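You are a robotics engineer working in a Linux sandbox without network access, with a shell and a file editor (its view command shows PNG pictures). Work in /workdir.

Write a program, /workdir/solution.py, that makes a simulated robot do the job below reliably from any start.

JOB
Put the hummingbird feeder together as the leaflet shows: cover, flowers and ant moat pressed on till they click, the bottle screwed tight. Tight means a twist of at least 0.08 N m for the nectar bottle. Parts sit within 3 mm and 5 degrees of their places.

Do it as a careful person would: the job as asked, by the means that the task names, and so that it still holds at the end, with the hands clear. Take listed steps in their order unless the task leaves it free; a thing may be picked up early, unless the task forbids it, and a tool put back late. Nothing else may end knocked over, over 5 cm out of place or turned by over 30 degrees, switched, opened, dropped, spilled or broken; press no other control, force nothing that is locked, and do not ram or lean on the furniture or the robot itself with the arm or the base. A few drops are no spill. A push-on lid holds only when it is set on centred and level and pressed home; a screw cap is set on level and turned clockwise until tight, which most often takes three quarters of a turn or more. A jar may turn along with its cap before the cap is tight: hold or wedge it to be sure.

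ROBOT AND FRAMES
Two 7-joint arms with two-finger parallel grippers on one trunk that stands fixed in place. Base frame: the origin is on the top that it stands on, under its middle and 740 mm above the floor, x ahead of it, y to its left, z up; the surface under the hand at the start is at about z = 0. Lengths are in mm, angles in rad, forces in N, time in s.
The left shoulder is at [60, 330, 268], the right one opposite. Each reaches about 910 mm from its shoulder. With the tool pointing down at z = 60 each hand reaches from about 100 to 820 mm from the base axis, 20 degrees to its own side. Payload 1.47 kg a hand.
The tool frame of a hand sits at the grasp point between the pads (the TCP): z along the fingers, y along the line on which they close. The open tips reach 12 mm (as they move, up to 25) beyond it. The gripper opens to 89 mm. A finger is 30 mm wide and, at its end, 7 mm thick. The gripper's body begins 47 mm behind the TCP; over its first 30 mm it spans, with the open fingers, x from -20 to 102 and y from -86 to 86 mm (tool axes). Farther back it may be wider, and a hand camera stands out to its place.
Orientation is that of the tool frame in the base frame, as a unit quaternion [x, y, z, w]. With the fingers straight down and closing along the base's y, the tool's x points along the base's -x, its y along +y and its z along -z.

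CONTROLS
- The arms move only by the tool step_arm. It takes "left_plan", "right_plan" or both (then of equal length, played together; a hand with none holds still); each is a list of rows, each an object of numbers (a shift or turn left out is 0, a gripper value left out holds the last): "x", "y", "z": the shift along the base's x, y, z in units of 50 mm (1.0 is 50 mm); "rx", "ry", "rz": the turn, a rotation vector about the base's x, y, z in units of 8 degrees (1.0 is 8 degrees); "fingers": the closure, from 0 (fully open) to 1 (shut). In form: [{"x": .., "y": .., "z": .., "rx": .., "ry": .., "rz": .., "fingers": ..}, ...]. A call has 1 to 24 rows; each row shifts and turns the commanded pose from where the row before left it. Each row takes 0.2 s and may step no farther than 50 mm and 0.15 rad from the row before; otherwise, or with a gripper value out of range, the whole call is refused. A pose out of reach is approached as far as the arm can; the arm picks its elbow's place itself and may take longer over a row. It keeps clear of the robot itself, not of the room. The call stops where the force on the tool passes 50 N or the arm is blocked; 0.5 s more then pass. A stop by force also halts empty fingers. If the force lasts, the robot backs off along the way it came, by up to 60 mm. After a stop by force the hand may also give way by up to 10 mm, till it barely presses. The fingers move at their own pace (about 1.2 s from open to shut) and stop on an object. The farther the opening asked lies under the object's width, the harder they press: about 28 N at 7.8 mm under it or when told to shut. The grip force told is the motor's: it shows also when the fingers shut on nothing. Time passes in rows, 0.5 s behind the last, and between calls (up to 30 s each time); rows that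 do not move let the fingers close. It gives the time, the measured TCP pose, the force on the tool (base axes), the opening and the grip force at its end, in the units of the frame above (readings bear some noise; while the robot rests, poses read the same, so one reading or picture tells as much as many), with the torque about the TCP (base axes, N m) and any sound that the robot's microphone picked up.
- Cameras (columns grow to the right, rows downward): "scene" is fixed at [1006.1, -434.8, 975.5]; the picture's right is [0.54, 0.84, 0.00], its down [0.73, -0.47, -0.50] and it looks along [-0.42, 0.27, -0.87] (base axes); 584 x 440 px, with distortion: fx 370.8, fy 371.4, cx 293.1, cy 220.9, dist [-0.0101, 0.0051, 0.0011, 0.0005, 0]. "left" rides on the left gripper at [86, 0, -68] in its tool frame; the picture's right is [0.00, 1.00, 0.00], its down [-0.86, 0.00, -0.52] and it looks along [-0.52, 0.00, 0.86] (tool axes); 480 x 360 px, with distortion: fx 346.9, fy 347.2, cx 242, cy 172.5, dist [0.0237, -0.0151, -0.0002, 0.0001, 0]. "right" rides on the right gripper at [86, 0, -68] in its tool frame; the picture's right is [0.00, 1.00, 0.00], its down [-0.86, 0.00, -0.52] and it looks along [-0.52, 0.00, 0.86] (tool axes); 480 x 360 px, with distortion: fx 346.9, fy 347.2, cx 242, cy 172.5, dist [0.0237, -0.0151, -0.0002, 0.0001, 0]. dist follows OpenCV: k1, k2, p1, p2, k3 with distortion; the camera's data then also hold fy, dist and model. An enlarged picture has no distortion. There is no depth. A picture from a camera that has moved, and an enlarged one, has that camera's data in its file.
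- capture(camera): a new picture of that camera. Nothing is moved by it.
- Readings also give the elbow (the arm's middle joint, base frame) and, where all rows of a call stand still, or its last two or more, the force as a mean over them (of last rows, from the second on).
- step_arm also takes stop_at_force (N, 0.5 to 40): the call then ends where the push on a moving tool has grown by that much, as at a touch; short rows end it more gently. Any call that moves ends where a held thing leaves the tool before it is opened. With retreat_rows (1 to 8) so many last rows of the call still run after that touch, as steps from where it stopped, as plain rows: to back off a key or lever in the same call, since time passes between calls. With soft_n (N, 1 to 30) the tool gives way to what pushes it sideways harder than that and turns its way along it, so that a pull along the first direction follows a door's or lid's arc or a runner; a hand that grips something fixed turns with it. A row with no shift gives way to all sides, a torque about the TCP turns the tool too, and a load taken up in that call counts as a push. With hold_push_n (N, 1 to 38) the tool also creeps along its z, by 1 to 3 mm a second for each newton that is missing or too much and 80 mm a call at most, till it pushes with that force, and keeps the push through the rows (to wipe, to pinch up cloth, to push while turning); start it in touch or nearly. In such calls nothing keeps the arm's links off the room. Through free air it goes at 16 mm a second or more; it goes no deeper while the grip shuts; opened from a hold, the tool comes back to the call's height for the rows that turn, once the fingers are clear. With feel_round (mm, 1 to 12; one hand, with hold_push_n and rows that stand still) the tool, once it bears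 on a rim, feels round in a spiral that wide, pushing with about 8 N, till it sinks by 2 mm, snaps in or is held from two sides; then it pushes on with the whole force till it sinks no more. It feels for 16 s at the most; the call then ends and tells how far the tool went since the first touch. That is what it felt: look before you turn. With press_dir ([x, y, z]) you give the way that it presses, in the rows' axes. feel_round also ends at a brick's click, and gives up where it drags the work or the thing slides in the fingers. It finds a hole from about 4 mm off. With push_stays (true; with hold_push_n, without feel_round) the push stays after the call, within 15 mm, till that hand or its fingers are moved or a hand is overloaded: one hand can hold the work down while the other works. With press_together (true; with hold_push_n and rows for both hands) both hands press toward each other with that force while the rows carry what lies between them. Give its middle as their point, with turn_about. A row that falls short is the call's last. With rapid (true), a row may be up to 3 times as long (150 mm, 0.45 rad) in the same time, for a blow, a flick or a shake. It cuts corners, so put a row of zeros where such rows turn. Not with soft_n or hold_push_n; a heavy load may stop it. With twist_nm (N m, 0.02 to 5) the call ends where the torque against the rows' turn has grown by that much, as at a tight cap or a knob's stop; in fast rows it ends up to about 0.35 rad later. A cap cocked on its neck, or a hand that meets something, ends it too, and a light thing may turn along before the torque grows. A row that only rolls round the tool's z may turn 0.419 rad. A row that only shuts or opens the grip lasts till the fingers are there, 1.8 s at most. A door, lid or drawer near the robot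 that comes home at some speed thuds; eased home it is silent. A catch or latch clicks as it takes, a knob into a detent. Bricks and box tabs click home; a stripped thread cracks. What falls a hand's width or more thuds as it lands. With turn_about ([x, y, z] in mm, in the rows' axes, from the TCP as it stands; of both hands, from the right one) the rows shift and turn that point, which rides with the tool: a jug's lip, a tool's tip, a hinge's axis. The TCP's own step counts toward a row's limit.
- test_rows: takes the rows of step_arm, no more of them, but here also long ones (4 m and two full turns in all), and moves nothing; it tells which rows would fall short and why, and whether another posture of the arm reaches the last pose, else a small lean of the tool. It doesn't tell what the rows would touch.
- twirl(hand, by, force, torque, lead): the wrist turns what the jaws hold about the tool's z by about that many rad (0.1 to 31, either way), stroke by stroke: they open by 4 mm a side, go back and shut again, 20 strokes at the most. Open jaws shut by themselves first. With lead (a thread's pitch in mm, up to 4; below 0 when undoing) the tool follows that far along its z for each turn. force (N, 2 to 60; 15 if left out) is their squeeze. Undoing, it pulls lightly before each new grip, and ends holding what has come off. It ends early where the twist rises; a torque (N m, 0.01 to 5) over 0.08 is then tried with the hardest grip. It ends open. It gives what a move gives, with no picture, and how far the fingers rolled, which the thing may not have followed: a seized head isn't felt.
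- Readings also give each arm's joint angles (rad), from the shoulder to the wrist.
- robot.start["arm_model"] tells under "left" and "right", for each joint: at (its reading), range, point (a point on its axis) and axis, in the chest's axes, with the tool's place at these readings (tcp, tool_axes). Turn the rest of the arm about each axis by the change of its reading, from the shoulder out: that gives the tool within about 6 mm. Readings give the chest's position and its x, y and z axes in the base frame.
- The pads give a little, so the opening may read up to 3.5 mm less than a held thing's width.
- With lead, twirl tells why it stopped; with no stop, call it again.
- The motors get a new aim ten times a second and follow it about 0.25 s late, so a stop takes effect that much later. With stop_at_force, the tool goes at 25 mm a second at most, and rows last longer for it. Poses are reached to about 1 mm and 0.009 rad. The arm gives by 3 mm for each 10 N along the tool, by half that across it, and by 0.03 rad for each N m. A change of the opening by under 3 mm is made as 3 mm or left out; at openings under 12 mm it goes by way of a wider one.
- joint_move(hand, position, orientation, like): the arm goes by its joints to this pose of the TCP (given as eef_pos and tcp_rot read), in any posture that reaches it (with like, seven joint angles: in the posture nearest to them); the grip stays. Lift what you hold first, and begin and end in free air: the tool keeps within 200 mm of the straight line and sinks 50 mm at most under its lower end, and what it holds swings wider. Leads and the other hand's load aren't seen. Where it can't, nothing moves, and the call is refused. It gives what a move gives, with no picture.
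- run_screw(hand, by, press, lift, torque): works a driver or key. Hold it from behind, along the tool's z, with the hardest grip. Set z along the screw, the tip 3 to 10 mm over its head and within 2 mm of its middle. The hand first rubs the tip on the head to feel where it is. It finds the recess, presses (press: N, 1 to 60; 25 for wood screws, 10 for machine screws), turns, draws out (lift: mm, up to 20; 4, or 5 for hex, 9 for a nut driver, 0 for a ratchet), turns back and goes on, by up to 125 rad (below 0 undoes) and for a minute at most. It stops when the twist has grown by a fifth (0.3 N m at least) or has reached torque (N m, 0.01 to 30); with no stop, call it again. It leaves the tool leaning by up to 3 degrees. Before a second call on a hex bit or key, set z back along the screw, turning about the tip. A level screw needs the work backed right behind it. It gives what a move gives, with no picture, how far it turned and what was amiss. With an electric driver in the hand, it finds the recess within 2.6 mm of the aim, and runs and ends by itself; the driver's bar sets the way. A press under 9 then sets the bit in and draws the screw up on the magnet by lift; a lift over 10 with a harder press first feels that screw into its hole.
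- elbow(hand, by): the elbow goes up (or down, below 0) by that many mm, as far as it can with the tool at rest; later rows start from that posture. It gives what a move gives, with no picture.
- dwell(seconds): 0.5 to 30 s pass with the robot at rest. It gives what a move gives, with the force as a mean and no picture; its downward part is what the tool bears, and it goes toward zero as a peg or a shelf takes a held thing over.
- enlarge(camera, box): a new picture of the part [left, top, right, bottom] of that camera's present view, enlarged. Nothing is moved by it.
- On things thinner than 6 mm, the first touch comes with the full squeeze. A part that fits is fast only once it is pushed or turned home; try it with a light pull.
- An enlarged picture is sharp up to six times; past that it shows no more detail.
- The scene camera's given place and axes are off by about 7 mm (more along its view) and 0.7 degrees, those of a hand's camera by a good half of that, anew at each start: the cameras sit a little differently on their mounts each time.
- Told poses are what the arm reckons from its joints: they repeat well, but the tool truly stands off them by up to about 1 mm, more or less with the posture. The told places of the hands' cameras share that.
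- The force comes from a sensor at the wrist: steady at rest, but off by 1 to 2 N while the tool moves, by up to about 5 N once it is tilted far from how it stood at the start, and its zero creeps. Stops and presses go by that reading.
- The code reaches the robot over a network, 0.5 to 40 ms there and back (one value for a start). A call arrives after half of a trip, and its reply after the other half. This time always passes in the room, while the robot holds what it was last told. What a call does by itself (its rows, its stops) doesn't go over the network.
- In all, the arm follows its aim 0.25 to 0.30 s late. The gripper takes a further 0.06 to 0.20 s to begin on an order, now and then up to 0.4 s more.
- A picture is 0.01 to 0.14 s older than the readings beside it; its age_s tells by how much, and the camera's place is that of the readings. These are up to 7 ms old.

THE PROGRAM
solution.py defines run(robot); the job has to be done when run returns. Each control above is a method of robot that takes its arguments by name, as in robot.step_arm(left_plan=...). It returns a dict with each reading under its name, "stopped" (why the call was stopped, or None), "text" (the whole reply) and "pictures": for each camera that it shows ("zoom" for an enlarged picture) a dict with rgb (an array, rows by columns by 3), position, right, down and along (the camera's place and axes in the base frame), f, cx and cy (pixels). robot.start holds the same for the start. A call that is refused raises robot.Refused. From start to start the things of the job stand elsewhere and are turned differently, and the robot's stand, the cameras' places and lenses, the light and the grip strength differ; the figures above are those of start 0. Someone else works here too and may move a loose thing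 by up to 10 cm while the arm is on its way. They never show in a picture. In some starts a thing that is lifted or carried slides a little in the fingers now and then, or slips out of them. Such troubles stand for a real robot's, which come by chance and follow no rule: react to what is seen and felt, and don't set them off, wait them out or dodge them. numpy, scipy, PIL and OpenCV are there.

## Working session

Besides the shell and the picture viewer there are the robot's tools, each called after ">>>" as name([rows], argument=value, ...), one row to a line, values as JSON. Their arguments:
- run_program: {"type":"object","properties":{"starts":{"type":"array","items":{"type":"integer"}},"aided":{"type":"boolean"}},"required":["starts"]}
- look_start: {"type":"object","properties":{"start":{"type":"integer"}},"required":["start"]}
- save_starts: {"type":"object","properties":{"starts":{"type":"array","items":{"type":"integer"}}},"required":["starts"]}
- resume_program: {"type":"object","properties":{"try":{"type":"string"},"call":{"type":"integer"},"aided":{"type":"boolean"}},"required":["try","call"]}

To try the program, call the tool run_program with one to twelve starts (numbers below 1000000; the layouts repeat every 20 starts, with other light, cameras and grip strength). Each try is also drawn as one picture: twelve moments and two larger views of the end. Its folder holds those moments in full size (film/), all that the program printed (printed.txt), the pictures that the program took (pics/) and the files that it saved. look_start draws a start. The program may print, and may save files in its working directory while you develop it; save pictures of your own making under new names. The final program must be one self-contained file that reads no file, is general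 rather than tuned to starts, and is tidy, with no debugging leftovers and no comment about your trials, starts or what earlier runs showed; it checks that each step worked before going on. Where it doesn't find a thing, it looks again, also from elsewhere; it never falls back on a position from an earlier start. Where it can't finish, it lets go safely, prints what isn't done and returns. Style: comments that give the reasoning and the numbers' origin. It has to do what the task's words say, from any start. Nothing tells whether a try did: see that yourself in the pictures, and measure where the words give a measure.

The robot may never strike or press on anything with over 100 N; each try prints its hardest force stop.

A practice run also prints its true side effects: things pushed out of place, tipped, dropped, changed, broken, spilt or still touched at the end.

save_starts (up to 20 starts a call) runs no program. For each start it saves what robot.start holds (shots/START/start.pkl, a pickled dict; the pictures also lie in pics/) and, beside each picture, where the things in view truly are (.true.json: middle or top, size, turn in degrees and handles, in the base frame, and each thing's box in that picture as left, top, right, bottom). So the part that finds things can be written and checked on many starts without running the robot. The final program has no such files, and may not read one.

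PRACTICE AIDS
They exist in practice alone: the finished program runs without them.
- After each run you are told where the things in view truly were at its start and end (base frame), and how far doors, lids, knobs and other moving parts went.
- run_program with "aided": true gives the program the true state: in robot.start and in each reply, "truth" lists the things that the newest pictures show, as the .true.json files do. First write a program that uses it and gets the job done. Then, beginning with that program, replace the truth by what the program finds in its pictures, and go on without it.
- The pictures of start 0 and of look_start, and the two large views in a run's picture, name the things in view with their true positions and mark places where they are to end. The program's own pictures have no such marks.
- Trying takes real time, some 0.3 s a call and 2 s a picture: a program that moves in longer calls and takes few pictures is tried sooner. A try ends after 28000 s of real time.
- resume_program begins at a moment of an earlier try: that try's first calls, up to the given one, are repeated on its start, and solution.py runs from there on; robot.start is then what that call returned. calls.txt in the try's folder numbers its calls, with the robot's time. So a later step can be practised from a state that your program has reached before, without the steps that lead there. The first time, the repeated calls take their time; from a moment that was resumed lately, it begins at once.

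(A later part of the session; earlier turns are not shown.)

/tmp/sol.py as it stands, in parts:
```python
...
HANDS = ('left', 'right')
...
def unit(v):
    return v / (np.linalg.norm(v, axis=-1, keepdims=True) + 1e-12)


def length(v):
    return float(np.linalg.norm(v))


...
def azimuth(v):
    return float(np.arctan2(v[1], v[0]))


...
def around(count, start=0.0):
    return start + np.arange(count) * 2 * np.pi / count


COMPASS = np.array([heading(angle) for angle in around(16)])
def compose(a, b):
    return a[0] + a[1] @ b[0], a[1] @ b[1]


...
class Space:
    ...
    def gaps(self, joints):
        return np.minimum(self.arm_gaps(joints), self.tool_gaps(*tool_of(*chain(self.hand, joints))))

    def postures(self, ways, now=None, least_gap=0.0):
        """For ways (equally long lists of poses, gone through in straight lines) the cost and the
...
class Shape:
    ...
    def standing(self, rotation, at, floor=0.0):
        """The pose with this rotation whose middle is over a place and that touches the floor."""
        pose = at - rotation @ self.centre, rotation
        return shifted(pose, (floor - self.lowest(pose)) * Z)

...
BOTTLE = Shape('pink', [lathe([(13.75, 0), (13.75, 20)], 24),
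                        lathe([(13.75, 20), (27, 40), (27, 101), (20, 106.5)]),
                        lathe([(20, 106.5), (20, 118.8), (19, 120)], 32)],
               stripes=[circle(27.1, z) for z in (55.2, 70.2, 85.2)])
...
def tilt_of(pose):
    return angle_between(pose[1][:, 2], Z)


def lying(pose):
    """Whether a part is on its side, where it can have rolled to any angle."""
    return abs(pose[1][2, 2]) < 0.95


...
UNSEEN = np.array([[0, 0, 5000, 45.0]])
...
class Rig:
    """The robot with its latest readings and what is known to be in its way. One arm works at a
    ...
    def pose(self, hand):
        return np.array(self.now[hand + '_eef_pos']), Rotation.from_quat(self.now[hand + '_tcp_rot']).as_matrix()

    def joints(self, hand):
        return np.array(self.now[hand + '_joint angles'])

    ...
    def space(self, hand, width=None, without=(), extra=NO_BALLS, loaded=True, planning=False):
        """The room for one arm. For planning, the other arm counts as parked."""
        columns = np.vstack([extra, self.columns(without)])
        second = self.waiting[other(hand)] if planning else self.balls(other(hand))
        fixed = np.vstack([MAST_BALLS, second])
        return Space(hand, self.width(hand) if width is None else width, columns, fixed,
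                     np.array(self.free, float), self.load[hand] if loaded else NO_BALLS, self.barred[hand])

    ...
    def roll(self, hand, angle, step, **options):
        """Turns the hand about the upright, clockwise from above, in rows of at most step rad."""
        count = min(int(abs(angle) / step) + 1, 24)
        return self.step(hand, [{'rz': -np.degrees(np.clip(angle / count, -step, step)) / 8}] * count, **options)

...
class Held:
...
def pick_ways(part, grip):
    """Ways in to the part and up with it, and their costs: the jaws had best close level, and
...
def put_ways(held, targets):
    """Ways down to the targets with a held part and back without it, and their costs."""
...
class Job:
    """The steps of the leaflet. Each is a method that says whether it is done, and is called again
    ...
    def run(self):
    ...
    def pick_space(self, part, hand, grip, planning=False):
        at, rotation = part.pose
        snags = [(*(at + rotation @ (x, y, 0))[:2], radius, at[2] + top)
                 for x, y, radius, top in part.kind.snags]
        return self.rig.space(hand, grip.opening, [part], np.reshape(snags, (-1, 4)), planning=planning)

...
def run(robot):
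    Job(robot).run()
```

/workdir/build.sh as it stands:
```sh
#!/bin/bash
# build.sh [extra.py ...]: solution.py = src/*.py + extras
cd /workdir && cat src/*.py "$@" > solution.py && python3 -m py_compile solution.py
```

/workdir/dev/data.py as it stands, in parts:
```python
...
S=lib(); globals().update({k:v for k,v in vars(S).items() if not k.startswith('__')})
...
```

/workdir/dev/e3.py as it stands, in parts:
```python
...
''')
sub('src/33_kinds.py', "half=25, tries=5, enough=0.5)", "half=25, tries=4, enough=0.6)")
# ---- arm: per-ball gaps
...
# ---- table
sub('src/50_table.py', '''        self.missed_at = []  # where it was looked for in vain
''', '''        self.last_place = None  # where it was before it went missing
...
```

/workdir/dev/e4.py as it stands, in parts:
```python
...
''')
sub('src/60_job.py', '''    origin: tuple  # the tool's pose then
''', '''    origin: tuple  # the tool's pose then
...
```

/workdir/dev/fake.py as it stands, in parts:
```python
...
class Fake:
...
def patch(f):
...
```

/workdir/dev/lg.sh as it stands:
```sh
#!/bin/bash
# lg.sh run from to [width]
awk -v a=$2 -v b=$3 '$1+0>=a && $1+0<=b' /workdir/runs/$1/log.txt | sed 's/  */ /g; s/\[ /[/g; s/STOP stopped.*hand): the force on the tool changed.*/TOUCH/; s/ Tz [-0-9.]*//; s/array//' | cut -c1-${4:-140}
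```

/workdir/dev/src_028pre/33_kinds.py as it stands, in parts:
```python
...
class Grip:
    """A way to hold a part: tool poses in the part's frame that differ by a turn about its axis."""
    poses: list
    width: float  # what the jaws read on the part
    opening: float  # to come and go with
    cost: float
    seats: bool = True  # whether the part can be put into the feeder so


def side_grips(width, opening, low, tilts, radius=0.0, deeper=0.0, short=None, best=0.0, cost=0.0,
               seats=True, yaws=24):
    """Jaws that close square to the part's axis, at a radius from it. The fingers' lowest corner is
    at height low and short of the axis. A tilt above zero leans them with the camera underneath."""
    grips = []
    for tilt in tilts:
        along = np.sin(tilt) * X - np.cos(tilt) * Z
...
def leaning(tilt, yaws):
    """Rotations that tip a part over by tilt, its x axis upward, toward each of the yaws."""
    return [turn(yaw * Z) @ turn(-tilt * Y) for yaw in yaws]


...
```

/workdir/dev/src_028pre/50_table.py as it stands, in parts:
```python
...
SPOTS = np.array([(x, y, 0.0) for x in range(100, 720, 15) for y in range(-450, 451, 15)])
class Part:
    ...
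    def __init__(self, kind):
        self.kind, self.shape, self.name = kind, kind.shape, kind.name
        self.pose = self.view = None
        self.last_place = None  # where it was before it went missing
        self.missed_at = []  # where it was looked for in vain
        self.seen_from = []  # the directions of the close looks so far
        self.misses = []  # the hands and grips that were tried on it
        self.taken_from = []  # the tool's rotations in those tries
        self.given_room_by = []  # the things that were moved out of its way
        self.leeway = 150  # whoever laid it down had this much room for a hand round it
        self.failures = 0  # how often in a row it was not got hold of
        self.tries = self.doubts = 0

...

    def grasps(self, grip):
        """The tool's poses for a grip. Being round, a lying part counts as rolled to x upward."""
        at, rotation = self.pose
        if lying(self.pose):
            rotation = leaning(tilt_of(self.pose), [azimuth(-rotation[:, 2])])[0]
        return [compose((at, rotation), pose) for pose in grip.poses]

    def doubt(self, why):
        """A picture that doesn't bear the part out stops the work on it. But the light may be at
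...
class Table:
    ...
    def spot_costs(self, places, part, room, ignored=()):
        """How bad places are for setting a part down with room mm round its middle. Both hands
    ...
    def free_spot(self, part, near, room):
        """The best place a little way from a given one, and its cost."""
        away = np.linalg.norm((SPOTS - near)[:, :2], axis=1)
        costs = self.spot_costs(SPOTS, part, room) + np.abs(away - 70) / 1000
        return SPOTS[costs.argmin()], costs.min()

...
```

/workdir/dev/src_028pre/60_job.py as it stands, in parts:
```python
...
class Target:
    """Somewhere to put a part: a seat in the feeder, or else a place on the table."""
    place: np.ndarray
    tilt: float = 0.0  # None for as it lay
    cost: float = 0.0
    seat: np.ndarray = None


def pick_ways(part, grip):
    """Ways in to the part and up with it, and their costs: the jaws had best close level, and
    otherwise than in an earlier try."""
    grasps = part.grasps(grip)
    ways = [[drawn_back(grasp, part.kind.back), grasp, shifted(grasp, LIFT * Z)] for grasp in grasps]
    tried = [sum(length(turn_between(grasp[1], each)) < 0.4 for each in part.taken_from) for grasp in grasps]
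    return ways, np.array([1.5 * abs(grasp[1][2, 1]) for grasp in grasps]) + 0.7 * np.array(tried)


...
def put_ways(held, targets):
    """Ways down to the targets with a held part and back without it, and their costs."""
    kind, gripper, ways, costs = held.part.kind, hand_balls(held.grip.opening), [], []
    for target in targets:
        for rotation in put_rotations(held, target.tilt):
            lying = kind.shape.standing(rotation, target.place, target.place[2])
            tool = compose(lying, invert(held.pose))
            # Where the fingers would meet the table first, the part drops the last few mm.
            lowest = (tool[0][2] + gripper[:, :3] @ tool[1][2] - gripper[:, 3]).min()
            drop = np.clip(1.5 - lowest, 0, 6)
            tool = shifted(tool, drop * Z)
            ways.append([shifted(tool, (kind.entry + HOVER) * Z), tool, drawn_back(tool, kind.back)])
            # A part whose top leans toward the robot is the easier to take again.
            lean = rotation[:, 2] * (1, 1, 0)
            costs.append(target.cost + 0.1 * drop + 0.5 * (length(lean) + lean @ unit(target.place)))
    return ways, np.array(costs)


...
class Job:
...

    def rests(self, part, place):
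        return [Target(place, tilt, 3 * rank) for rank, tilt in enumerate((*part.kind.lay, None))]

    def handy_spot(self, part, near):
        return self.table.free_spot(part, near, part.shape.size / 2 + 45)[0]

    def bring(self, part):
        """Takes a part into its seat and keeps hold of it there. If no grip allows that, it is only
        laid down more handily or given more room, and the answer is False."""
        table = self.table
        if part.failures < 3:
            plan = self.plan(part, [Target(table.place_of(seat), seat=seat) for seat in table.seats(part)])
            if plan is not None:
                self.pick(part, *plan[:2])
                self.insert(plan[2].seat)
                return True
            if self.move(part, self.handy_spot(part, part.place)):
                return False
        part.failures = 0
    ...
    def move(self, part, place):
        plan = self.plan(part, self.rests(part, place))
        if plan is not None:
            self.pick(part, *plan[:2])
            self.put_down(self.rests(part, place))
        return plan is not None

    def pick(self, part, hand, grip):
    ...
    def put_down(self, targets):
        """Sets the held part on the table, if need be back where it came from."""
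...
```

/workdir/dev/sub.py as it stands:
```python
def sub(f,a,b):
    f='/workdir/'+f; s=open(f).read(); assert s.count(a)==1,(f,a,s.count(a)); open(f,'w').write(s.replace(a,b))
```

```bash
cd /workdir/dev && cat > t_3.py <<'E'
import sys
sys.argv=['x']
from fake import *
f=Fake(3,1); patch(f); job=f.job=S.Job(f)
old=S.Job.plan
def plan(self,part,targets):
    r=old(self,part,targets)
    if part.name=='bottle':
        print('plan',part.place,'axis',part.pose[1][:,2],'seat' if targets[0].seat is not None else targets[0].place, r and (r[0],part.kind.grips.index(r[1])))
        if targets[0].seat is not None and r is None:
            for hand in HANDS:
                for gi,grip in enumerate(part.kind.grips[:2]):
                    ways,costs=pick_ways(part,grip); sp=self.pick_space(part,hand,grip,planning=True)
                    c=costs+sp.postures(ways,least_gap=.5)[0]
                    held=Held(part,hand,grip,grip.width,ways[c.argmin()][1])
                    w2,c2=put_ways(held,targets); c2=c2+self.rig.space(hand,grip.opening,[part],planning=True).postures(w2,least_gap=.5)[0]
                    print('    ',hand,gi,'take %.1f put %.1f'%(c.min(),c2.min()))
    return r
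S.Job.plan=plan
job.run()
print(job.table.leaflet, len(job.rig.obstacles['tall']), job.rig.obstacles['tall'][:,:2].min(0), job.rig.obstacles['tall'][:,:2].max(0), job.rig.obstacles['tall'][:,3].max())
print(job.table.board.pose)
E
python3 t_3.py
```

```text
plan [142.  14.  27.] axis [-0.83  0.56  0.  ] seat None
     left 0 take inf put 0.0
     left 1 take inf put 0.0
     right 0 take inf put 0.0
     right 1 take inf put 0.0
plan [142.  14.  27.] axis [-0.83  0.56  0.  ] [ 190. -255.    0.] ('left', 6)
plan [ 190. -255.   27.] axis [-0.98  0.2   0.  ] seat None
     left 0 take inf put 0.0
     left 1 take inf put 0.0
     right 0 take inf put 0.0
     right 1 take inf put 0.0
plan [ 190. -255.   27.] axis [-0.98  0.2   0.  ] [ 190. -255.    0.] ('left', 7)
plan [ 190.   -255.01   27.  ] axis [-0.98  0.2   0.  ] seat None
     left 0 take inf put 0.0
     left 1 take inf put 0.0
     right 0 take inf put 0.0
     right 1 take inf put 0.0
plan [ 190.   -255.01   27.  ] axis [-0.98  0.2   0.  ] [ 190. -255.    0.] ('left', 2)
plan [ 190.   -255.01   27.  ] axis [-0.98  0.2   0.  ] seat None
     left 0 take inf put 0.0
     left 1 take inf put 0.0
     right 0 take inf put 0.0
     right 1 take inf put 0.0
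plan [ 190.   -255.01   27.  ] axis [-0.98  0.2   0.  ] [ 190. -255.    0.] ('left', 3)
plan [ 190.   -255.01   27.  ] axis [-0.98  0.2   0.  ] seat None
     left 0 take inf put 0.0
     left 1 take inf put 0.0
     right 0 take inf put 0.0
     right 1 take inf put 0.0
plan [ 190.   -255.01   27.  ] axis [-0.98  0.2   0.  ] [ 190. -255.    0.] ('left', 6)
plan [ 190.   -255.01   27.  ] axis [-0.98  0.2   0.  ] seat None
     left 0 take inf put 0.0
     left 1 take inf put 0.0
     right 0 take inf put 0.0
     right 1 take inf put 0.0
plan [ 190.   -255.01   27.  ] axis [-0.98  0.2   0.  ] [ 190. -255.    0.] ('left', 7)
plan [ 190.   -255.01   27.  ] axis [-0.98  0.2   0.  ] seat None
     left 0 take inf put 0.0
     left 1 take inf put 0.0
     right 0 take inf put 0.0
     right 1 take inf put 0.0
plan [ 190.   -255.01   27.  ] axis [-0.98  0.2   0.  ] [ 190. -255.    0.] ('left', 2)
plan [ 190.   -255.01   27.  ] axis [-0.98  0.2   0.  ] seat None
     left 0 take inf put 0.0
     left 1 take inf put 0.0
     right 0 take inf put 0.0
     right 1 take inf put 0.0
plan [ 190.   -255.01   27.  ] axis [-0.98  0.2   0.  ] [ 190. -255.    0.] ('left', 3)
[[700.95 108.05   0.  ]
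 [396.01 448.53   0.  ]
 [202.63 275.34 204.57]
 [507.57 -65.14 204.57]] 608 [-320.    -61.89] [1020.  640.] 236.93719753679943
(array([ 124.4, -111.7,    0. ]), array([[1., 0., 0.],
       [0., 1., 0.],
       [0., 0., 1.]]))
```

```bash
cd /workdir && cat dev/sub.py && cat > dev/e5.py <<'E'
from sub import sub
sub('src/50_table.py', '''        self.given_room_by = []''', '''        self.laid_at = []  # where it was put down so far
        self.given_room_by = []''')
sub('src/50_table.py', '''
    def grasps(self, grip):
        """The tool's poses for a grip. Being round, a lying part counts as rolled to x upward."""
        at, rotation = self.pose
        if lying(self.pose):
            rotation = leaning(tilt_of(self.pose), [azimuth(-rotation[:, 2])])[0]
        return [compose((at, rotation), pose) for pose in grip.poses]
''', '')
sub('src/33_kinds.py', '''    seats: bool = True  # whether the part can be put into the feeder so
''', '''    seats: bool = True  # whether the part can be put into the feeder so

    def on(self, pose):
        """The tool's poses on a part. Being round, a lying one counts as rolled to x upward."""
        at, rotation = pose
        if lying(pose):
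            rotation = leaning(tilt_of(pose), [azimuth(-rotation[:, 2])])[0]
        return [compose((at, rotation), each) for each in self.poses]
''')
sub('src/50_table.py', '''        """The best place a little way from a given one, and its cost."""
        away = np.linalg.norm((SPOTS - near)[:, :2], axis=1)
        costs = self.spot_costs(SPOTS, part, room) + np.abs(away - 70) / 1000
''', '''        """The best place a little way from a given one, and its cost. One that has not helped the
        part before is the worse for it."""
        away = np.linalg.norm((SPOTS - near)[:, :2], axis=1)
        costs = self.spot_costs(SPOTS, part, room) + np.abs(away - 70) / 1000
        for place in part.laid_at:
            costs += 2 * (np.linalg.norm((SPOTS - place)[:, :2], axis=1) < 60)
''')
sub('src/60_job.py', '''    seat: np.ndarray = None


def pick_ways(part, grip):''', '''    seat: np.ndarray = None
    awkward: tuple = (0,) * len(COMPASS)  # what it costs later if its top points each of those ways


def pick_ways(part, grip, pose=None):''')
sub('src/60_job.py', "grasps = part.grasps(grip)", "grasps = grip.on(pose or part.pose)")
sub('src/60_job.py', '''            # A part whose top leans toward the robot is the easier to take again.
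            lean = rotation[:, 2] * (1, 1, 0)
            costs.append(target.cost + 0.1 * drop + 0.5 * (length(lean) + lean @ unit(target.place)))
''', '''            lean = COMPASS @ rotation[:, 2]
            costs.append(target.cost + 0.1 * drop + lean.max() * target.awkward[lean.argmax()])
''')
sub('src/60_job.py', '''    def rests(self, part, place):
        return [Target(place, tilt, 3 * rank) for rank, tilt in enumerate((*part.kind.lay, None))]
''', '''    def rests(self, part, place):
        """Targets on the table. With its top toward the robot a part is the easier to take again."""
        awkward = 0.5 + 0.5 * COMPASS @ unit(place)
        if part is self.table.bottle:
            awkward += self.retaking_costs(part, place)
        return [Target(place, tilt, 3 * rank, awkward=awkward) for rank, tilt in enumerate((*part.kind.lay, None))]

    def retaking_costs(self, bottle, place):
        """Few grips bring the bottle into the feeder, so they are tried out for each way in which it
        can be laid. As it may roll a little, the neighbouring ways count too."""
        costs = np.full(len(COMPASS), 8.0)
        poses = [BOTTLE.standing(each, place) for each in leaning(np.pi / 2, around(len(COMPASS), np.pi))]
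        for hand, grip in product(HANDS, (grip for grip in bottle.kind.grips if grip.seats)):
            ways = [way for pose in poses for way in pick_ways(bottle, grip, pose)[0]]
            space = self.rig.space(hand, grip.opening, [bottle], loaded=False, planning=True)
            costs = np.minimum(costs, space.postures(ways, least_gap=3)[0].reshape(len(poses), -1).min(1))
        return (np.roll(costs, 1) + 2 * costs + np.roll(costs, -1)) / 4
''')
sub('src/60_job.py', '''        plan = self.plan(part, self.rests(part, place))
        if plan is not None:
            self.pick(part, *plan[:2])
            self.put_down(self.rests(part, place))
''', '''        targets = self.rests(part, place)
        plan = self.plan(part, targets)
        if plan is not None:
            self.pick(part, *plan[:2])
            self.put_down(targets)
            part.laid_at.append(place)
''')
E
PYTHONPATH=dev python3 dev/e5.py && grep -n "grasps(" -r src dev/*.py exp/dev.py | head; cd dev && python3 t_3.py 2>&1 | head -20
```

```text
def sub(f,a,b):
    f='/workdir/'+f; s=open(f).read(); assert s.count(a)==1,(f,a,s.count(a)); open(f,'w').write(s.replace(a,b))
dev/e5.py:5:    def grasps(self, grip):
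dev/e5.py:40:sub('src/60_job.py', "grasps = part.grasps(grip)", "grasps = grip.on(pose or part.pose)")
plan [142.  14.  27.] axis [-0.83  0.56  0.  ] seat None
     left 0 take inf put 0.0
     left 1 take inf put 0.0
     right 0 take inf put 0.0
     right 1 take inf put 0.0
plan [142.  14.  27.] axis [-0.83  0.56  0.  ] [ 190. -255.    0.] ('left', 17)
plan [ 190.02 -255.     27.  ] axis [0.2  0.98 0.  ] seat ('left', 0)
[[700.95 108.05   0.  ]
 [396.01 448.53   0.  ]
 [202.63 275.34 204.57]
 [507.57 -65.14 204.57]] 608 [-320.    -61.89] [1020.  640.] 236.93719753679943
(array([ 124.4, -111.7,    0. ]), array([[1., 0., 0.],
       [0., 1., 0.],
       [0., 0., 1.]]))
```

```bash
cd /workdir/dev && cat > t_12.py <<'E'
import sys
sys.argv=['x']
from fake import *
f=Fake(12,1); patch(f); job=f.job=S.Job(f)
old=S.Rig.reach
def reach(self,hand,ways,extra_costs=0.,space=None,least_gap=0.):
    try: return old(self,hand,ways,extra_costs,space,least_gap)
    except NoWay:
        fr=sys._getframe(1); costs,joints=(space or self.space(hand)).postures(ways,self.joints(hand),least_gap)
        print('NOWAY',hand,fr.f_code.co_name,fr.f_back.f_code.co_name,'finite',np.isfinite(costs).sum(),'at',self.pose(hand)[0], self.space(hand,extra=UNSEEN).gaps(self.joints(hand)).T)
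        for i in np.argsort(costs)[:4]:
            if np.isfinite(costs[i]): print('   ',costs[i],joints[i],self.space(hand,extra=UNSEEN).gaps(joints[i]).T)
        print('   now',self.joints(hand)); raise
S.Rig.reach=reach
job.run()
E
python3 t_12.py; cd ..; grep -n "PRINT" runs/027_start31/log.txt; dev/lg.sh 027_start31 92 104 200
```

```text
NOWAY right pick bring finite 1 at [ 270. -330.  558.] [[  0.55  91.   116.54]]
    2.431826931527315 [ 2.41  0.24  0.    2.74  2.35 -0.88 -0.16] [[ 7.36 91.   26.32]]
   now [ 0.   -0.54  0.    1.5   0.    2.17 -2.09]
NOWAY right come_above screw finite 0 at [ 397.79 -255.15  160.28] [[ 54.01  41.95 155.85]]
   now [-0.03  0.47  0.    1.79  0.33  1.88  0.29]
107:100.4 PRINT the cover: the right hand finds no way there
316:343.9 PRINT The feeder is assembled.
 94.6 #80 leg<reach<pick r [5.2 137. 88.5] tilt 2 F [0. 0.2 0.3] w 49.6 q7 0.94 
 94.6 REFUSED joint_move leg<reach<pick it found no way there; nothing moved
 95.8 #81 leg<leg<reach r [11.7 142.4 90.9] tilt 1 F [0. 0.3 0.4] w 49.6 q7 1.31 
 95.8 REFUSED joint_move leg<leg<reach it found no way there; nothing moved
 95.8 REFUSED joint_move leg<leg<leg it found no way there; nothing moved
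 98.8 #82 leg<reach<pick r [-1.8 127. 82.1] tilt 3 F [0.1 0.4 0.5] w 49.6 q7 -0.68 
 98.8 REFUSED joint_move leg<reach<pick it found no way there; nothing moved
 99.6 #83 leg<leg<reach r [7. 138.2 88.3] tilt 1 F [0. 0.1 0.6] w 49.6 q7 -0.67 
 99.6 REFUSED joint_move leg<leg<reach it found no way there; nothing moved
100.4 #84 leg<leg<leg r [11.7 142.9 91. ] tilt 1 F [-0.1 0.3 0.4] w 49.6 q7 -0.66 
100.4 REFUSED joint_move leg<leg<leg it found no way there; nothing moved
100.4 PRINT the cover: the right hand finds no way there
103.7 #85 feel<recover<persist r [11.4 144.2 161.8] tilt 1 F [-0.2 0.4 0.5] w 49.6 q7 -0.67 
```

```bash
cd /workdir && cat dev/h1.py | head -40; cat dev/h2.py | head -40; ./build.sh exp/dev.py && cp -r src dev/src_030 && echo built
```

```text
"""re-runs recognise on all logged identify/confirm close-ups; prints those that are off"""
from vw import *
import sys,re,time,collections,multiprocessing
def board_pose(run):
    l=[x for x in open(f'/workdir/runs/{run}/log.txt') if 'BOARD' in x][0]
    m=re.search(r'BOARD \[([^\]]*)\] (-?\d+)',l); c=np.array(m.group(1).split(),float)
    return c*(1,1,0), S.turn(np.radians(float(m.group(2)))*S.Z)
def one(run):
    V,F=load(run); C=pickle.load(open(f'/workdir/runs/{run}/calib.pkl','rb')); B=board_pose(run); out=[]; rng=np.random.default_rng(0); seen=collections.Counter()
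    for f in F:
        w,name=f['name'].split('_')
        if w not in sys.argv[1].split(',') or name not in sys.argv[2].split(','): continue
        d=V[f['id']]; v=view(d,C[d['hand']]); kind=S.KINDS[name]
        T=[t for t in d['truth'] if name in t['name'] and t['foot_top_z'][0]<25]
        if not T: continue
        t=min(T,key=lambda t:S.length(t['centre']-kind.shape.middle(f['pose']))); c=np.array(t['centre'])
        if S.length(v.project(c)-v.size/2)>130: continue
        key=(name,tuple(c//8),tuple(v.at//40)); seen[key]+=1
        if seen[key]>1: continue
        v.far=v.depth(c); v.hide(S.BOARD,B,before=c)
        def floors(p):
            if name=='ring' and t['foot_top_z'][0]>15: return [18.4]
            ins=(S.vec(172.5,35)-np.abs(((p-B[0])@B[1])[:2])).min()
            return [12.]*(ins>-10).item()+[0.]*(ins<10).item()
        near=c+np.r_[rng.uniform(-8,8,2),0]; t0=time.process_time()
        pose,share=S.recognise(kind,v,near,floors)
        e=kind.shape.middle(pose)-c; tilt=np.degrees(S.tilt_of(pose))
        bad=S.length(e[:2])>3 or abs(e[2])>3 or abs(tilt-t['tilt'])>6 or share<kind.enough+0.1
        out.append((run,f['id'],w,name,e,tilt,t['tilt'],share,bad,time.process_time()-t0,draw(v,kind.shape,pose,'%s %d %.2f'%(run[-2:],f['id'],share)) if bad else None))
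    return out
if __name__=='__main__':
    R=sum(multiprocessing.Pool(2).map(one,sys.argv[3:],1),[])
    for r in R:
        if r[8]: print(*r[:5],'tilt %.0f/%d share %.2f'%r[5:8])
    for n in sorted({r[3] for r in R}):
        g=[r for r in R if r[3]==n]; ok=[r for r in g if not r[8]]
        print(n,len(g),'bad',len(g)-len(ok),'rms',np.sqrt(np.mean([r[4]**2 for r in ok],0)),'share',np.percentile([r[7] for r in ok],(5,25,50)),'cpu %.2f'%np.mean([r[9] for r in g]))
    ims=[r[10] for r in R if r[8]][:20]
    if ims: mont(ims,4 if len(ims)<13 else 5,w=380)
"""measure_held on logged in-hand views, from the logged pose and from a slid one"""
from vw import *
import sys,time,multiprocessing
def one(run):
    V,F=load(run); C=pickle.load(open(f'/workdir/runs/{run}/calib.pkl','rb')); out=[]; rng=np.random.default_rng(0)
    for f in F:
        w,name=f['name'].split('_')
        if w!='hand': continue
        d=V[f['id']]; v=view(d,C[d['hand']]); sh=S.KINDS[name].shape
        T=[t for t in d['truth'] if name in t['name']]
        if not T: continue
        t=min(T,key=lambda t:S.length(t['centre']-sh.middle(f['pose']))); c=np.array(t['centre']); v.far=v.depth(c)
        g=S.compose(S.invert(v.tool),f['pose']); t0=time.process_time()
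        p,share=S.measure_held(sh,g,v); W=S.compose(v.tool,p)
        pads=S.tip_reach(v.width)*S.Z-10*S.Z; R=S.turn(rng.uniform(-.3,.3)*S.Y); sl=(pads-R@pads+rng.uniform(-6,6,3)*(1,0,1),R)
        p2,s2=S.measure_held(sh,S.compose(sl,p),v)
        e=(sh.middle(W)-c)@v.tool[1]; e2=S.length(p2[0]-p[0]); a2=np.degrees(S.angle_between(p2[1][:,2],p[1][:,2]))
        bad=S.length(e)>3 or share<.7 or e2>1.5 or a2>2
        out.append((run,f['id'],name,e,share,np.degrees(S.tilt_of(W))-t['tilt'],e2,a2,s2,bad,time.process_time()-t0,draw(v,sh,W,'%s %d %.2f'%(run[-2:],f['id'],share)) if bad else None))
    return out
if __name__=='__main__':
    R=sum(multiprocessing.Pool(2).map(one,sys.argv[1:],1),[])
    for r in R:
        if r[9]: print(*r[:4],'share %.2f dtilt %.1f | slid %.1f %.1f share %.2f'%r[4:9])
    for n in sorted({r[2] for r in R}):
        g=[r for r in R if r[2]==n]
        print(n,len(g),'median |e|',np.median(np.abs([r[3] for r in g]),0),'share',np.percentile([r[4] for r in g],(5,25,50)),'cpu %.2f'%np.mean([r[10] for r in g]))
    ims=[r[11] for r in R if r[9]][:20]
    if ims: mont(ims,4 if len(ims)<13 else 5,w=380)
built
```

>>> run_program(starts=[28,32,40,41,42,43,44,45,48,49,52,56], aided=true)

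```text
start 28: the program ran to its end; ended at 598 s after 502 calls; force stops 0; side effects: none; picture: runs/030_start28/film.png
truly, at the start (base frame, mm): feeder basin middle [476.0, -63.0, 20.0], turned -170.0 degrees; perch ring middle [420.0, 220.0, 10.0], turned -166.0 degrees; feeder cover middle [191.0, -55.0, 15.0], turned -66.0 degrees; plastic flower middle [547.0, 259.0, 11.0], turned 87.0 degrees; plastic flower middle [548.0, 66.0, 13.0], turned 108.0 degrees; plastic flower middle [610.0, 189.0, 12.0], turned -55.0 degrees; plastic flower middle [584.0, 304.0, 13.0], turned -142.0 degrees; nectar bottle middle [856.0, 293.0, 27.0], turned -137.0 degrees; ant moat middle [734.0, 71.0, 28.0], turned -25.0 degrees; feeder leaflet middle [575.0, -305.0, 133.0], turned 172.0 degrees; drying board middle [756.0, 232.0, 28.0], turned 174.0 degrees
truly, at the end (base frame, mm): feeder basin middle [482.0, -67.0, 20.0], turned 176.0 degrees; perch ring middle [480.0, -67.0, 28.0], turned 155.0 degrees; feeder cover middle [482.0, -67.0, 45.0], turned -59.0 degrees; plastic flower middle [524.0, -77.0, 58.0], turned 74.0 degrees; plastic flower middle [440.0, -57.0, 58.0], turned 80.0 degrees; plastic flower middle [472.0, -109.0, 58.0], turned -5.0 degrees; plastic flower middle [492.0, -26.0, 58.0], turned -163.0 degrees; nectar bottle middle [482.0, -67.0, 105.0], turned 88.0 degrees; ant moat middle [482.0, -67.0, 180.0], turned -20.0 degrees
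175 the flowers: the flower is not in the fingers as it should be
412 the bottle: the bottle is not in the fingers as it should be
598 The feeder is assembled.

start 32: the program ran to its end; ended at 580 s after 451 calls; force stops 0; side effects: none; picture: runs/030_start32/film.png
truly, at the start (base frame, mm): feeder basin middle [262.0, -205.0, 20.0], turned -50.0 degrees; perch ring middle [359.0, -416.0, 10.0], turned 141.0 degrees; feeder cover middle [583.0, -534.0, 15.0], turned 82.0 degrees; plastic flower middle [137.0, -273.0, 13.0], turned 80.0 degrees; plastic flower middle [324.0, -106.0, 13.0], turned -165.0 degrees; plastic flower middle [41.0, -228.0, 25.0], turned 164.0 degrees; plastic flower middle [150.0, 59.0, 13.0], turned 168.0 degrees; nectar bottle middle [171.0, -121.0, 27.0], turned -170.0 degrees; feeder leaflet middle [554.0, -62.0, 133.0], turned -49.0 degrees
truly, at the end (base frame, mm): feeder basin middle [324.0, -234.0, 20.0], turned -55.0 degrees; perch ring middle [324.0, -234.0, 28.0], turned 159.0 degrees; feeder cover middle [324.0, -234.0, 45.0], turned 113.0 degrees; plastic flower middle [307.0, -274.0, 58.0], turned 64.0 degrees; plastic flower middle [284.0, -218.0, 58.0], turned 119.0 degrees; plastic flower middle [363.0, -251.0, 58.0], turned -123.0 degrees; plastic flower middle [340.0, -194.0, 58.0], turned 67.0 degrees; nectar bottle middle [324.0, -234.0, 105.0], turned -119.0 degrees; ant moat middle [324.0, -234.0, 180.0], turned -98.0 degrees
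387 the ant moat: the moat has shifted out of this grip's reach
522 the ant moat: the cover is nowhere to be seen
580 The feeder is assembled.

start 40: the program ran to its end; ended at 113 s after 89 calls; force stops 0; side effects: none; picture: runs/030_start40/film.png
truly, at the start (base frame, mm): feeder basin middle [432.0, -124.0, 20.0], turned -155.0 degrees; perch ring middle [656.0, -168.0, 10.0], turned -83.0 degrees; feeder cover middle [872.0, -249.0, 15.0], turned -59.0 degrees; plastic flower middle [-26.0, -193.0, 13.0], turned 152.0 degrees; plastic flower middle [145.0, -29.0, 13.0], turned -149.0 degrees; plastic flower middle [273.0, -170.0, 13.0], turned 105.0 degrees; plastic flower middle [255.0, -51.0, 11.0], turned -11.0 degrees; nectar bottle middle [43.0, -188.0, 29.0], turned -134.0 degrees; ant moat middle [253.0, 2.0, 28.0], turned -83.0 degrees; feeder leaflet middle [459.0, 313.0, 133.0], turned -4.0 degrees; drying board middle [153.0, -109.0, 28.0], turned 0.0 degrees
truly, at the end (base frame, mm): feeder basin middle [432.0, -125.0, 20.0], turned -155.0 degrees; perch ring middle [433.0, -125.0, 28.0], turned -56.0 degrees; feeder cover middle [941.0, -228.0, 15.0], turned -58.0 degrees; plastic flower middle [-26.0, -193.0, 13.0], turned 152.0 degrees; plastic flower middle [145.0, -29.0, 13.0], turned -149.0 degrees; plastic flower middle [273.0, -170.0, 13.0], turned 105.0 degrees; plastic flower middle [255.0, -51.0, 11.0], turned -11.0 degrees; nectar bottle middle [43.0, -188.0, 29.0], turned -134.0 degrees; ant moat middle [253.0, 2.0, 28.0], turned -83.0 degrees
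84 the cover: the cover is no longer as it was
91 the cover: no hand gets at the cover
94 the cover: no hand gets at the cover
97 the cover: no hand gets at the cover
99 the cover: no hand gets at the cover
102 the cover: no hand gets at the cover
104 the cover: no hand gets at the cover
107 the cover: no hand gets at the cover
113 Not done: the cover, the flowers, the bottle, the ant moat

start 41: the program ran to its end; ended at 479 s after 404 calls; force stops 0; side effects: none; picture: runs/030_start41/film.png
truly, at the start (base frame, mm): feeder basin middle [450.0, -144.0, 20.0], turned -85.0 degrees; perch ring middle [681.0, -142.0, 10.0], turned -8.0 degrees; feeder cover middle [869.0, -13.0, 15.0], turned -95.0 degrees; plastic flower middle [237.0, 52.0, 13.0], turned -54.0 degrees; plastic flower middle [361.0, 3.0, 13.0], turned -84.0 degrees; plastic flower middle [-7.0, -131.0, 25.0], turned -68.0 degrees; plastic flower middle [144.0, -121.0, 25.0], turned 65.0 degrees; nectar bottle middle [203.0, -192.0, 27.0], turned 17.0 degrees; ant moat middle [137.0, 71.0, 28.0], turned 46.0 degrees; feeder leaflet middle [513.0, 271.0, 133.0], turned -19.0 degrees
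truly, at the end (base frame, mm): feeder basin middle [460.0, -144.0, 20.0], turned -97.0 degrees; perch ring middle [461.0, -144.0, 28.0], turned -4.0 degrees; feeder cover middle [460.0, -144.0, 45.0], turned -102.0 degrees; plastic flower middle [484.0, -180.0, 58.0], turned -130.0 degrees; plastic flower middle [496.0, -120.0, 58.0], turned -135.0 degrees; plastic flower middle [424.0, -167.0, 58.0], turned -72.0 degrees; plastic flower middle [437.0, -108.0, 58.0], turned -21.0 degrees; nectar bottle middle [460.0, -144.0, 105.0], turned 44.0 degrees; ant moat middle [460.0, -144.0, 180.0], turned 65.0 degrees
93 the cover: the right arm was stopped: stopped (right hand): the held thing left the tool; the commanded pose is now the measured one
479 The feeder is assembled.

start 42: the program ran to its end; ended at 518 s after 426 calls; force stops 0; side effects: none; picture: runs/030_start42/film.png
truly, at the start (base frame, mm): feeder basin middle [194.0, 195.0, 20.0], turned 179.0 degrees; perch ring middle [386.0, 60.0, 10.0], turned -92.0 degrees; feeder cover middle [304.0, -222.0, 15.0], turned 177.0 degrees; plastic flower middle [394.0, 522.0, 13.0], turned -31.0 degrees; plastic flower middle [166.0, 563.0, 25.0], turned -167.0 degrees; plastic flower middle [383.0, 381.0, 13.0], turned -4.0 degrees; plastic flower middle [163.0, 67.0, 13.0], turned 133.0 degrees; nectar bottle middle [349.0, 444.0, 27.0], turned -8.0 degrees; ant moat middle [415.0, 321.0, 28.0], turned -177.0 degrees; drying board middle [194.0, 539.0, 28.0], turned -85.0 degrees; feeder leaflet middle [614.0, 249.0, 133.0], turned -93.0 degrees
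truly, at the end (base frame, mm): feeder basin middle [134.0, -160.0, 20.0], turned -138.0 degrees; perch ring middle [134.0, -160.0, 28.0], turned -48.0 degrees; feeder cover middle [134.0, -160.0, 45.0], turned 109.0 degrees; plastic flower middle [172.0, -179.0, 58.0], turned -105.0 degrees; plastic flower middle [153.0, -122.0, 58.0], turned -159.0 degrees; plastic flower middle [95.0, -141.0, 58.0], turned -126.0 degrees; plastic flower middle [115.0, -199.0, 58.0], turned 173.0 degrees; nectar bottle middle [134.0, -160.0, 105.0], turned -8.0 degrees; ant moat middle [134.0, -160.0, 180.0], turned -80.0 degrees
479 the ant moat: the left hand finds no way there
518 The feeder is assembled.

start 43: the program ran to its end; ended at 360 s after 287 calls; force stops 0; side effects: none; picture: runs/030_start43/film.png
truly, at the start (base frame, mm): feeder basin middle [377.0, -45.0, 20.0], turned -107.0 degrees; perch ring middle [614.0, 10.0, 10.0], turned 92.0 degrees; feeder cover middle [811.0, -223.0, 15.0], turned 89.0 degrees; plastic flower middle [-34.0, -161.0, 13.0], turned -63.0 degrees; plastic flower middle [193.0, -202.0, 13.0], turned 98.0 degrees; plastic flower middle [130.0, -188.0, 13.0], turned 43.0 degrees; plastic flower middle [87.0, -129.0, 24.0], turned 119.0 degrees; nectar bottle middle [142.0, 14.0, 27.0], turned 146.0 degrees; ant moat middle [242.0, 94.0, 28.0], turned -87.0 degrees; feeder leaflet middle [454.0, 196.0, 76.0], turned -48.0 degrees; drying board middle [110.0, -108.0, 28.0], turned 0.0 degrees
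truly, at the end (base frame, mm): feeder basin middle [384.0, -213.0, 20.0], turned -124.0 degrees; perch ring middle [384.0, -212.0, 28.0], turned 69.0 degrees; feeder cover middle [384.0, -213.0, 45.0], turned 34.0 degrees; plastic flower middle [342.0, -205.0, 58.0], turned -80.0 degrees; plastic flower middle [392.0, -171.0, 58.0], turned 110.0 degrees; plastic flower middle [426.0, -221.0, 58.0], turned 54.0 degrees; plastic flower middle [376.0, -255.0, 58.0], turned 115.0 degrees; nectar bottle middle [384.0, -213.0, 105.0], turned 148.0 degrees; ant moat middle [384.0, -213.0, 180.0], turned -88.0 degrees
360 The feeder is assembled.

start 44: the program ran to its end; ended at 387 s after 326 calls; force stops 0; side effects: none; picture: runs/030_start44/film.png
truly, at the start (base frame, mm): feeder basin middle [285.0, 239.0, 20.0], turned -82.0 degrees; perch ring middle [211.0, 33.0, 10.0], turned 178.0 degrees; feeder cover middle [342.0, -215.0, 15.0], turned -113.0 degrees; plastic flower middle [169.0, 261.0, 13.0], turned 55.0 degrees; plastic flower middle [360.0, 533.0, 13.0], turned -51.0 degrees; plastic flower middle [260.0, 438.0, 12.0], turned -5.0 degrees; plastic flower middle [159.0, 633.0, 13.0], turned 24.0 degrees; nectar bottle middle [14.0, 796.0, 27.0], turned 153.0 degrees; ant moat middle [339.0, 464.0, 28.0], turned 10.0 degrees; feeder leaflet middle [615.0, 90.0, 133.0], turned -90.0 degrees; drying board middle [212.0, 538.0, 28.0], turned -93.0 degrees
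truly, at the end (base frame, mm): feeder basin middle [389.0, 166.0, 20.0], turned -101.0 degrees; perch ring middle [388.0, 167.0, 28.0], turned 161.0 degrees; feeder cover middle [389.0, 166.0, 45.0], turned -77.0 degrees; plastic flower middle [352.0, 189.0, 58.0], turned 36.0 degrees; plastic flower middle [411.0, 203.0, 58.0], turned -87.0 degrees; plastic flower middle [366.0, 130.0, 58.0], turned -102.0 degrees; plastic flower middle [425.0, 144.0, 58.0], turned -152.0 degrees; nectar bottle middle [389.0, 166.0, 105.0], turned 75.0 degrees; ant moat middle [389.0, 166.0, 180.0], turned -39.0 degrees
387 The feeder is assembled.

start 45: the program ran to its end; ended at 338 s after 281 calls; force stops 0; side effects: none; picture: runs/030_start45/film.png
truly, at the start (base frame, mm): feeder basin middle [206.0, 207.0, 20.0], turned -147.0 degrees; perch ring middle [304.0, -34.0, 10.0], turned 49.0 degrees; feeder cover middle [297.0, -250.0, 15.0], turned 0.0 degrees; plastic flower middle [143.0, 449.0, 25.0], turned -84.0 degrees; plastic flower middle [340.0, 297.0, 13.0], turned 176.0 degrees; plastic flower middle [316.0, 514.0, 13.0], turned 106.0 degrees; plastic flower middle [122.0, 586.0, 13.0], turned 38.0 degrees; nectar bottle middle [365.0, 421.0, 27.0], turned 91.0 degrees; ant moat middle [355.0, 202.0, 28.0], turned 147.0 degrees; feeder leaflet middle [632.0, 180.0, 133.0], turned -102.0 degrees; drying board middle [175.0, 502.0, 28.0], turned -93.0 degrees
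truly, at the end (base frame, mm): feeder basin middle [215.0, 146.0, 20.0], turned -160.0 degrees; perch ring middle [216.0, 146.0, 28.0], turned 59.0 degrees; feeder cover middle [215.0, 146.0, 45.0], turned 39.0 degrees; plastic flower middle [219.0, 188.0, 58.0], turned 157.0 degrees; plastic flower middle [172.0, 150.0, 58.0], turned 121.0 degrees; plastic flower middle [210.0, 103.0, 58.0], turned 71.0 degrees; plastic flower middle [257.0, 141.0, 58.0], turned 15.0 degrees; nectar bottle middle [215.0, 146.0, 105.0], turned 39.0 degrees; ant moat middle [215.0, 146.0, 180.0], turned 88.0 degrees
338 The feeder is assembled.

start 48: the program ran to its end; ended at 412 s after 331 calls; force stops 0; side effects: none; picture: runs/030_start48/film.png
truly, at the start (base frame, mm): feeder basin middle [476.0, -63.0, 20.0], turned -170.0 degrees; perch ring middle [420.0, 220.0, 10.0], turned -166.0 degrees; feeder cover middle [191.0, -55.0, 15.0], turned -66.0 degrees; plastic flower middle [547.0, 259.0, 11.0], turned 87.0 degrees; plastic flower middle [548.0, 66.0, 13.0], turned 108.0 degrees; plastic flower middle [610.0, 189.0, 12.0], turned -55.0 degrees; plastic flower middle [584.0, 304.0, 13.0], turned -142.0 degrees; nectar bottle middle [856.0, 293.0, 27.0], turned -137.0 degrees; ant moat middle [734.0, 71.0, 28.0], turned -25.0 degrees; feeder leaflet middle [575.0, -305.0, 133.0], turned 172.0 degrees
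truly, at the end (base frame, mm): feeder basin middle [483.0, -63.0, 20.0], turned 180.0 degrees; perch ring middle [482.0, -64.0, 28.0], turned 160.0 degrees; feeder cover middle [483.0, -63.0, 45.0], turned -52.0 degrees; plastic flower middle [525.0, -68.0, 58.0], turned 161.0 degrees; plastic flower middle [478.0, -106.0, 58.0], turned 121.0 degrees; plastic flower middle [440.0, -58.0, 58.0], turned -41.0 degrees; plastic flower middle [488.0, -20.0, 58.0], turned -161.0 degrees; nectar bottle middle [483.0, -63.0, 105.0], turned -22.0 degrees; ant moat middle [483.0, -63.0, 180.0], turned -4.0 degrees
242 the bottle: the left arm was stopped: stopped (left hand): the held thing left the tool; the commanded pose is now the measured one
272 the bottle: the bottle is not in the fingers as it should be
412 The feeder is assembled.

start 49: the program ran to its end; ended at 389 s after 314 calls; force stops 0; side effects: none; picture: runs/030_start49/film.png
truly, at the start (base frame, mm): feeder basin middle [217.0, 215.0, 20.0], turned 0.0 degrees; perch ring middle [282.0, -2.0, 10.0], turned 70.0 degrees; feeder cover middle [307.0, -255.0, 15.0], turned -122.0 degrees; plastic flower middle [148.0, 486.0, 13.0], turned -60.0 degrees; plastic flower middle [174.0, 564.0, 13.0], turned -16.0 degrees; plastic flower middle [267.0, 424.0, 25.0], turned -110.0 degrees; plastic flower middle [300.0, 556.0, 13.0], turned -133.0 degrees; nectar bottle middle [370.0, 532.0, 27.0], turned 127.0 degrees; ant moat middle [340.0, 291.0, 28.0], turned 26.0 degrees; feeder leaflet middle [589.0, 123.0, 133.0], turned -75.0 degrees; drying board middle [240.0, 498.0, 28.0], turned -90.0 degrees
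truly, at the end (base frame, mm): feeder basin middle [428.0, -145.0, 20.0], turned -64.0 degrees; perch ring middle [429.0, -144.0, 28.0], turned 30.0 degrees; feeder cover middle [428.0, -145.0, 45.0], turned -122.0 degrees; plastic flower middle [386.0, -154.0, 58.0], turned -80.0 degrees; plastic flower middle [418.0, -103.0, 58.0], turned -129.0 degrees; plastic flower middle [438.0, -186.0, 58.0], turned 131.0 degrees; plastic flower middle [470.0, -135.0, 58.0], turned 85.0 degrees; nectar bottle middle [428.0, -145.0, 105.0], turned 52.0 degrees; ant moat middle [428.0, -145.0, 180.0], turned -20.0 degrees
50 the ring: the basin is no longer as it was
389 The feeder is assembled.

start 52: the program ran to its end; ended at 408 s after 329 calls; force stops 0; side effects: none; picture: runs/030_start52/film.png
truly, at the start (base frame, mm): feeder basin middle [262.0, -205.0, 20.0], turned -50.0 degrees; perch ring middle [359.0, -416.0, 10.0], turned 141.0 degrees; feeder cover middle [583.0, -534.0, 15.0], turned 82.0 degrees; plastic flower middle [137.0, -273.0, 13.0], turned 80.0 degrees; plastic flower middle [324.0, -106.0, 13.0], turned -165.0 degrees; plastic flower middle [41.0, -228.0, 25.0], turned 164.0 degrees; plastic flower middle [150.0, 59.0, 13.0], turned 168.0 degrees; nectar bottle middle [171.0, -121.0, 27.0], turned -170.0 degrees; ant moat middle [190.0, -347.0, 28.0], turned -173.0 degrees; feeder leaflet middle [554.0, -62.0, 133.0], turned -49.0 degrees
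truly, at the end (base frame, mm): feeder basin middle [385.0, -216.0, 20.0], turned -70.0 degrees; perch ring middle [385.0, -216.0, 28.0], turned 135.0 degrees; feeder cover middle [385.0, -216.0, 45.0], turned 100.0 degrees; plastic flower middle [360.0, -251.0, 58.0], turned 77.0 degrees; plastic flower middle [409.0, -180.0, 58.0], turned 146.0 degrees; plastic flower middle [420.0, -240.0, 58.0], turned 176.0 degrees; plastic flower middle [349.0, -191.0, 58.0], turned 142.0 degrees; nectar bottle middle [385.0, -216.0, 105.0], turned -68.0 degrees; ant moat middle [385.0, -216.0, 180.0], turned -149.0 degrees
408 The feeder is assembled.

start 56: the program ran to its end; ended at 419 s after 363 calls; force stops 0; side effects: none; picture: runs/030_start56/film.png
truly, at the start (base frame, mm): feeder basin middle [334.0, 47.0, 20.0], turned -179.0 degrees; perch ring middle [575.0, -171.0, 10.0], turned -141.0 degrees; feeder cover middle [870.0, -19.0, 15.0], turned -153.0 degrees; plastic flower middle [33.0, -142.0, 25.0], turned -91.0 degrees; plastic flower middle [225.0, 69.0, 13.0], turned 138.0 degrees; plastic flower middle [78.0, -168.0, 13.0], turned 64.0 degrees; plastic flower middle [507.0, 4.0, 13.0], turned 143.0 degrees; nectar bottle middle [-20.0, -189.0, 29.0], turned -49.0 degrees; ant moat middle [129.0, 12.0, 28.0], turned -111.0 degrees; feeder leaflet middle [485.0, 309.0, 133.0], turned -5.0 degrees
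truly, at the end (base frame, mm): feeder basin middle [384.0, 72.0, 20.0], turned 174.0 degrees; perch ring middle [384.0, 73.0, 28.0], turned -100.0 degrees; feeder cover middle [384.0, 72.0, 45.0], turned -177.0 degrees; plastic flower middle [416.0, 43.0, 58.0], turned 125.0 degrees; plastic flower middle [352.0, 101.0, 58.0], turned -156.0 degrees; plastic flower middle [413.0, 104.0, 58.0], turned 36.0 degrees; plastic flower middle [355.0, 40.0, 58.0], turned 91.0 degrees; nectar bottle middle [384.0, 72.0, 105.0], turned -67.0 degrees; ant moat middle [384.0, 72.0, 180.0], turned -62.0 degrees
192 the flowers: the left hand finds no way there
419 The feeder is assembled.
```

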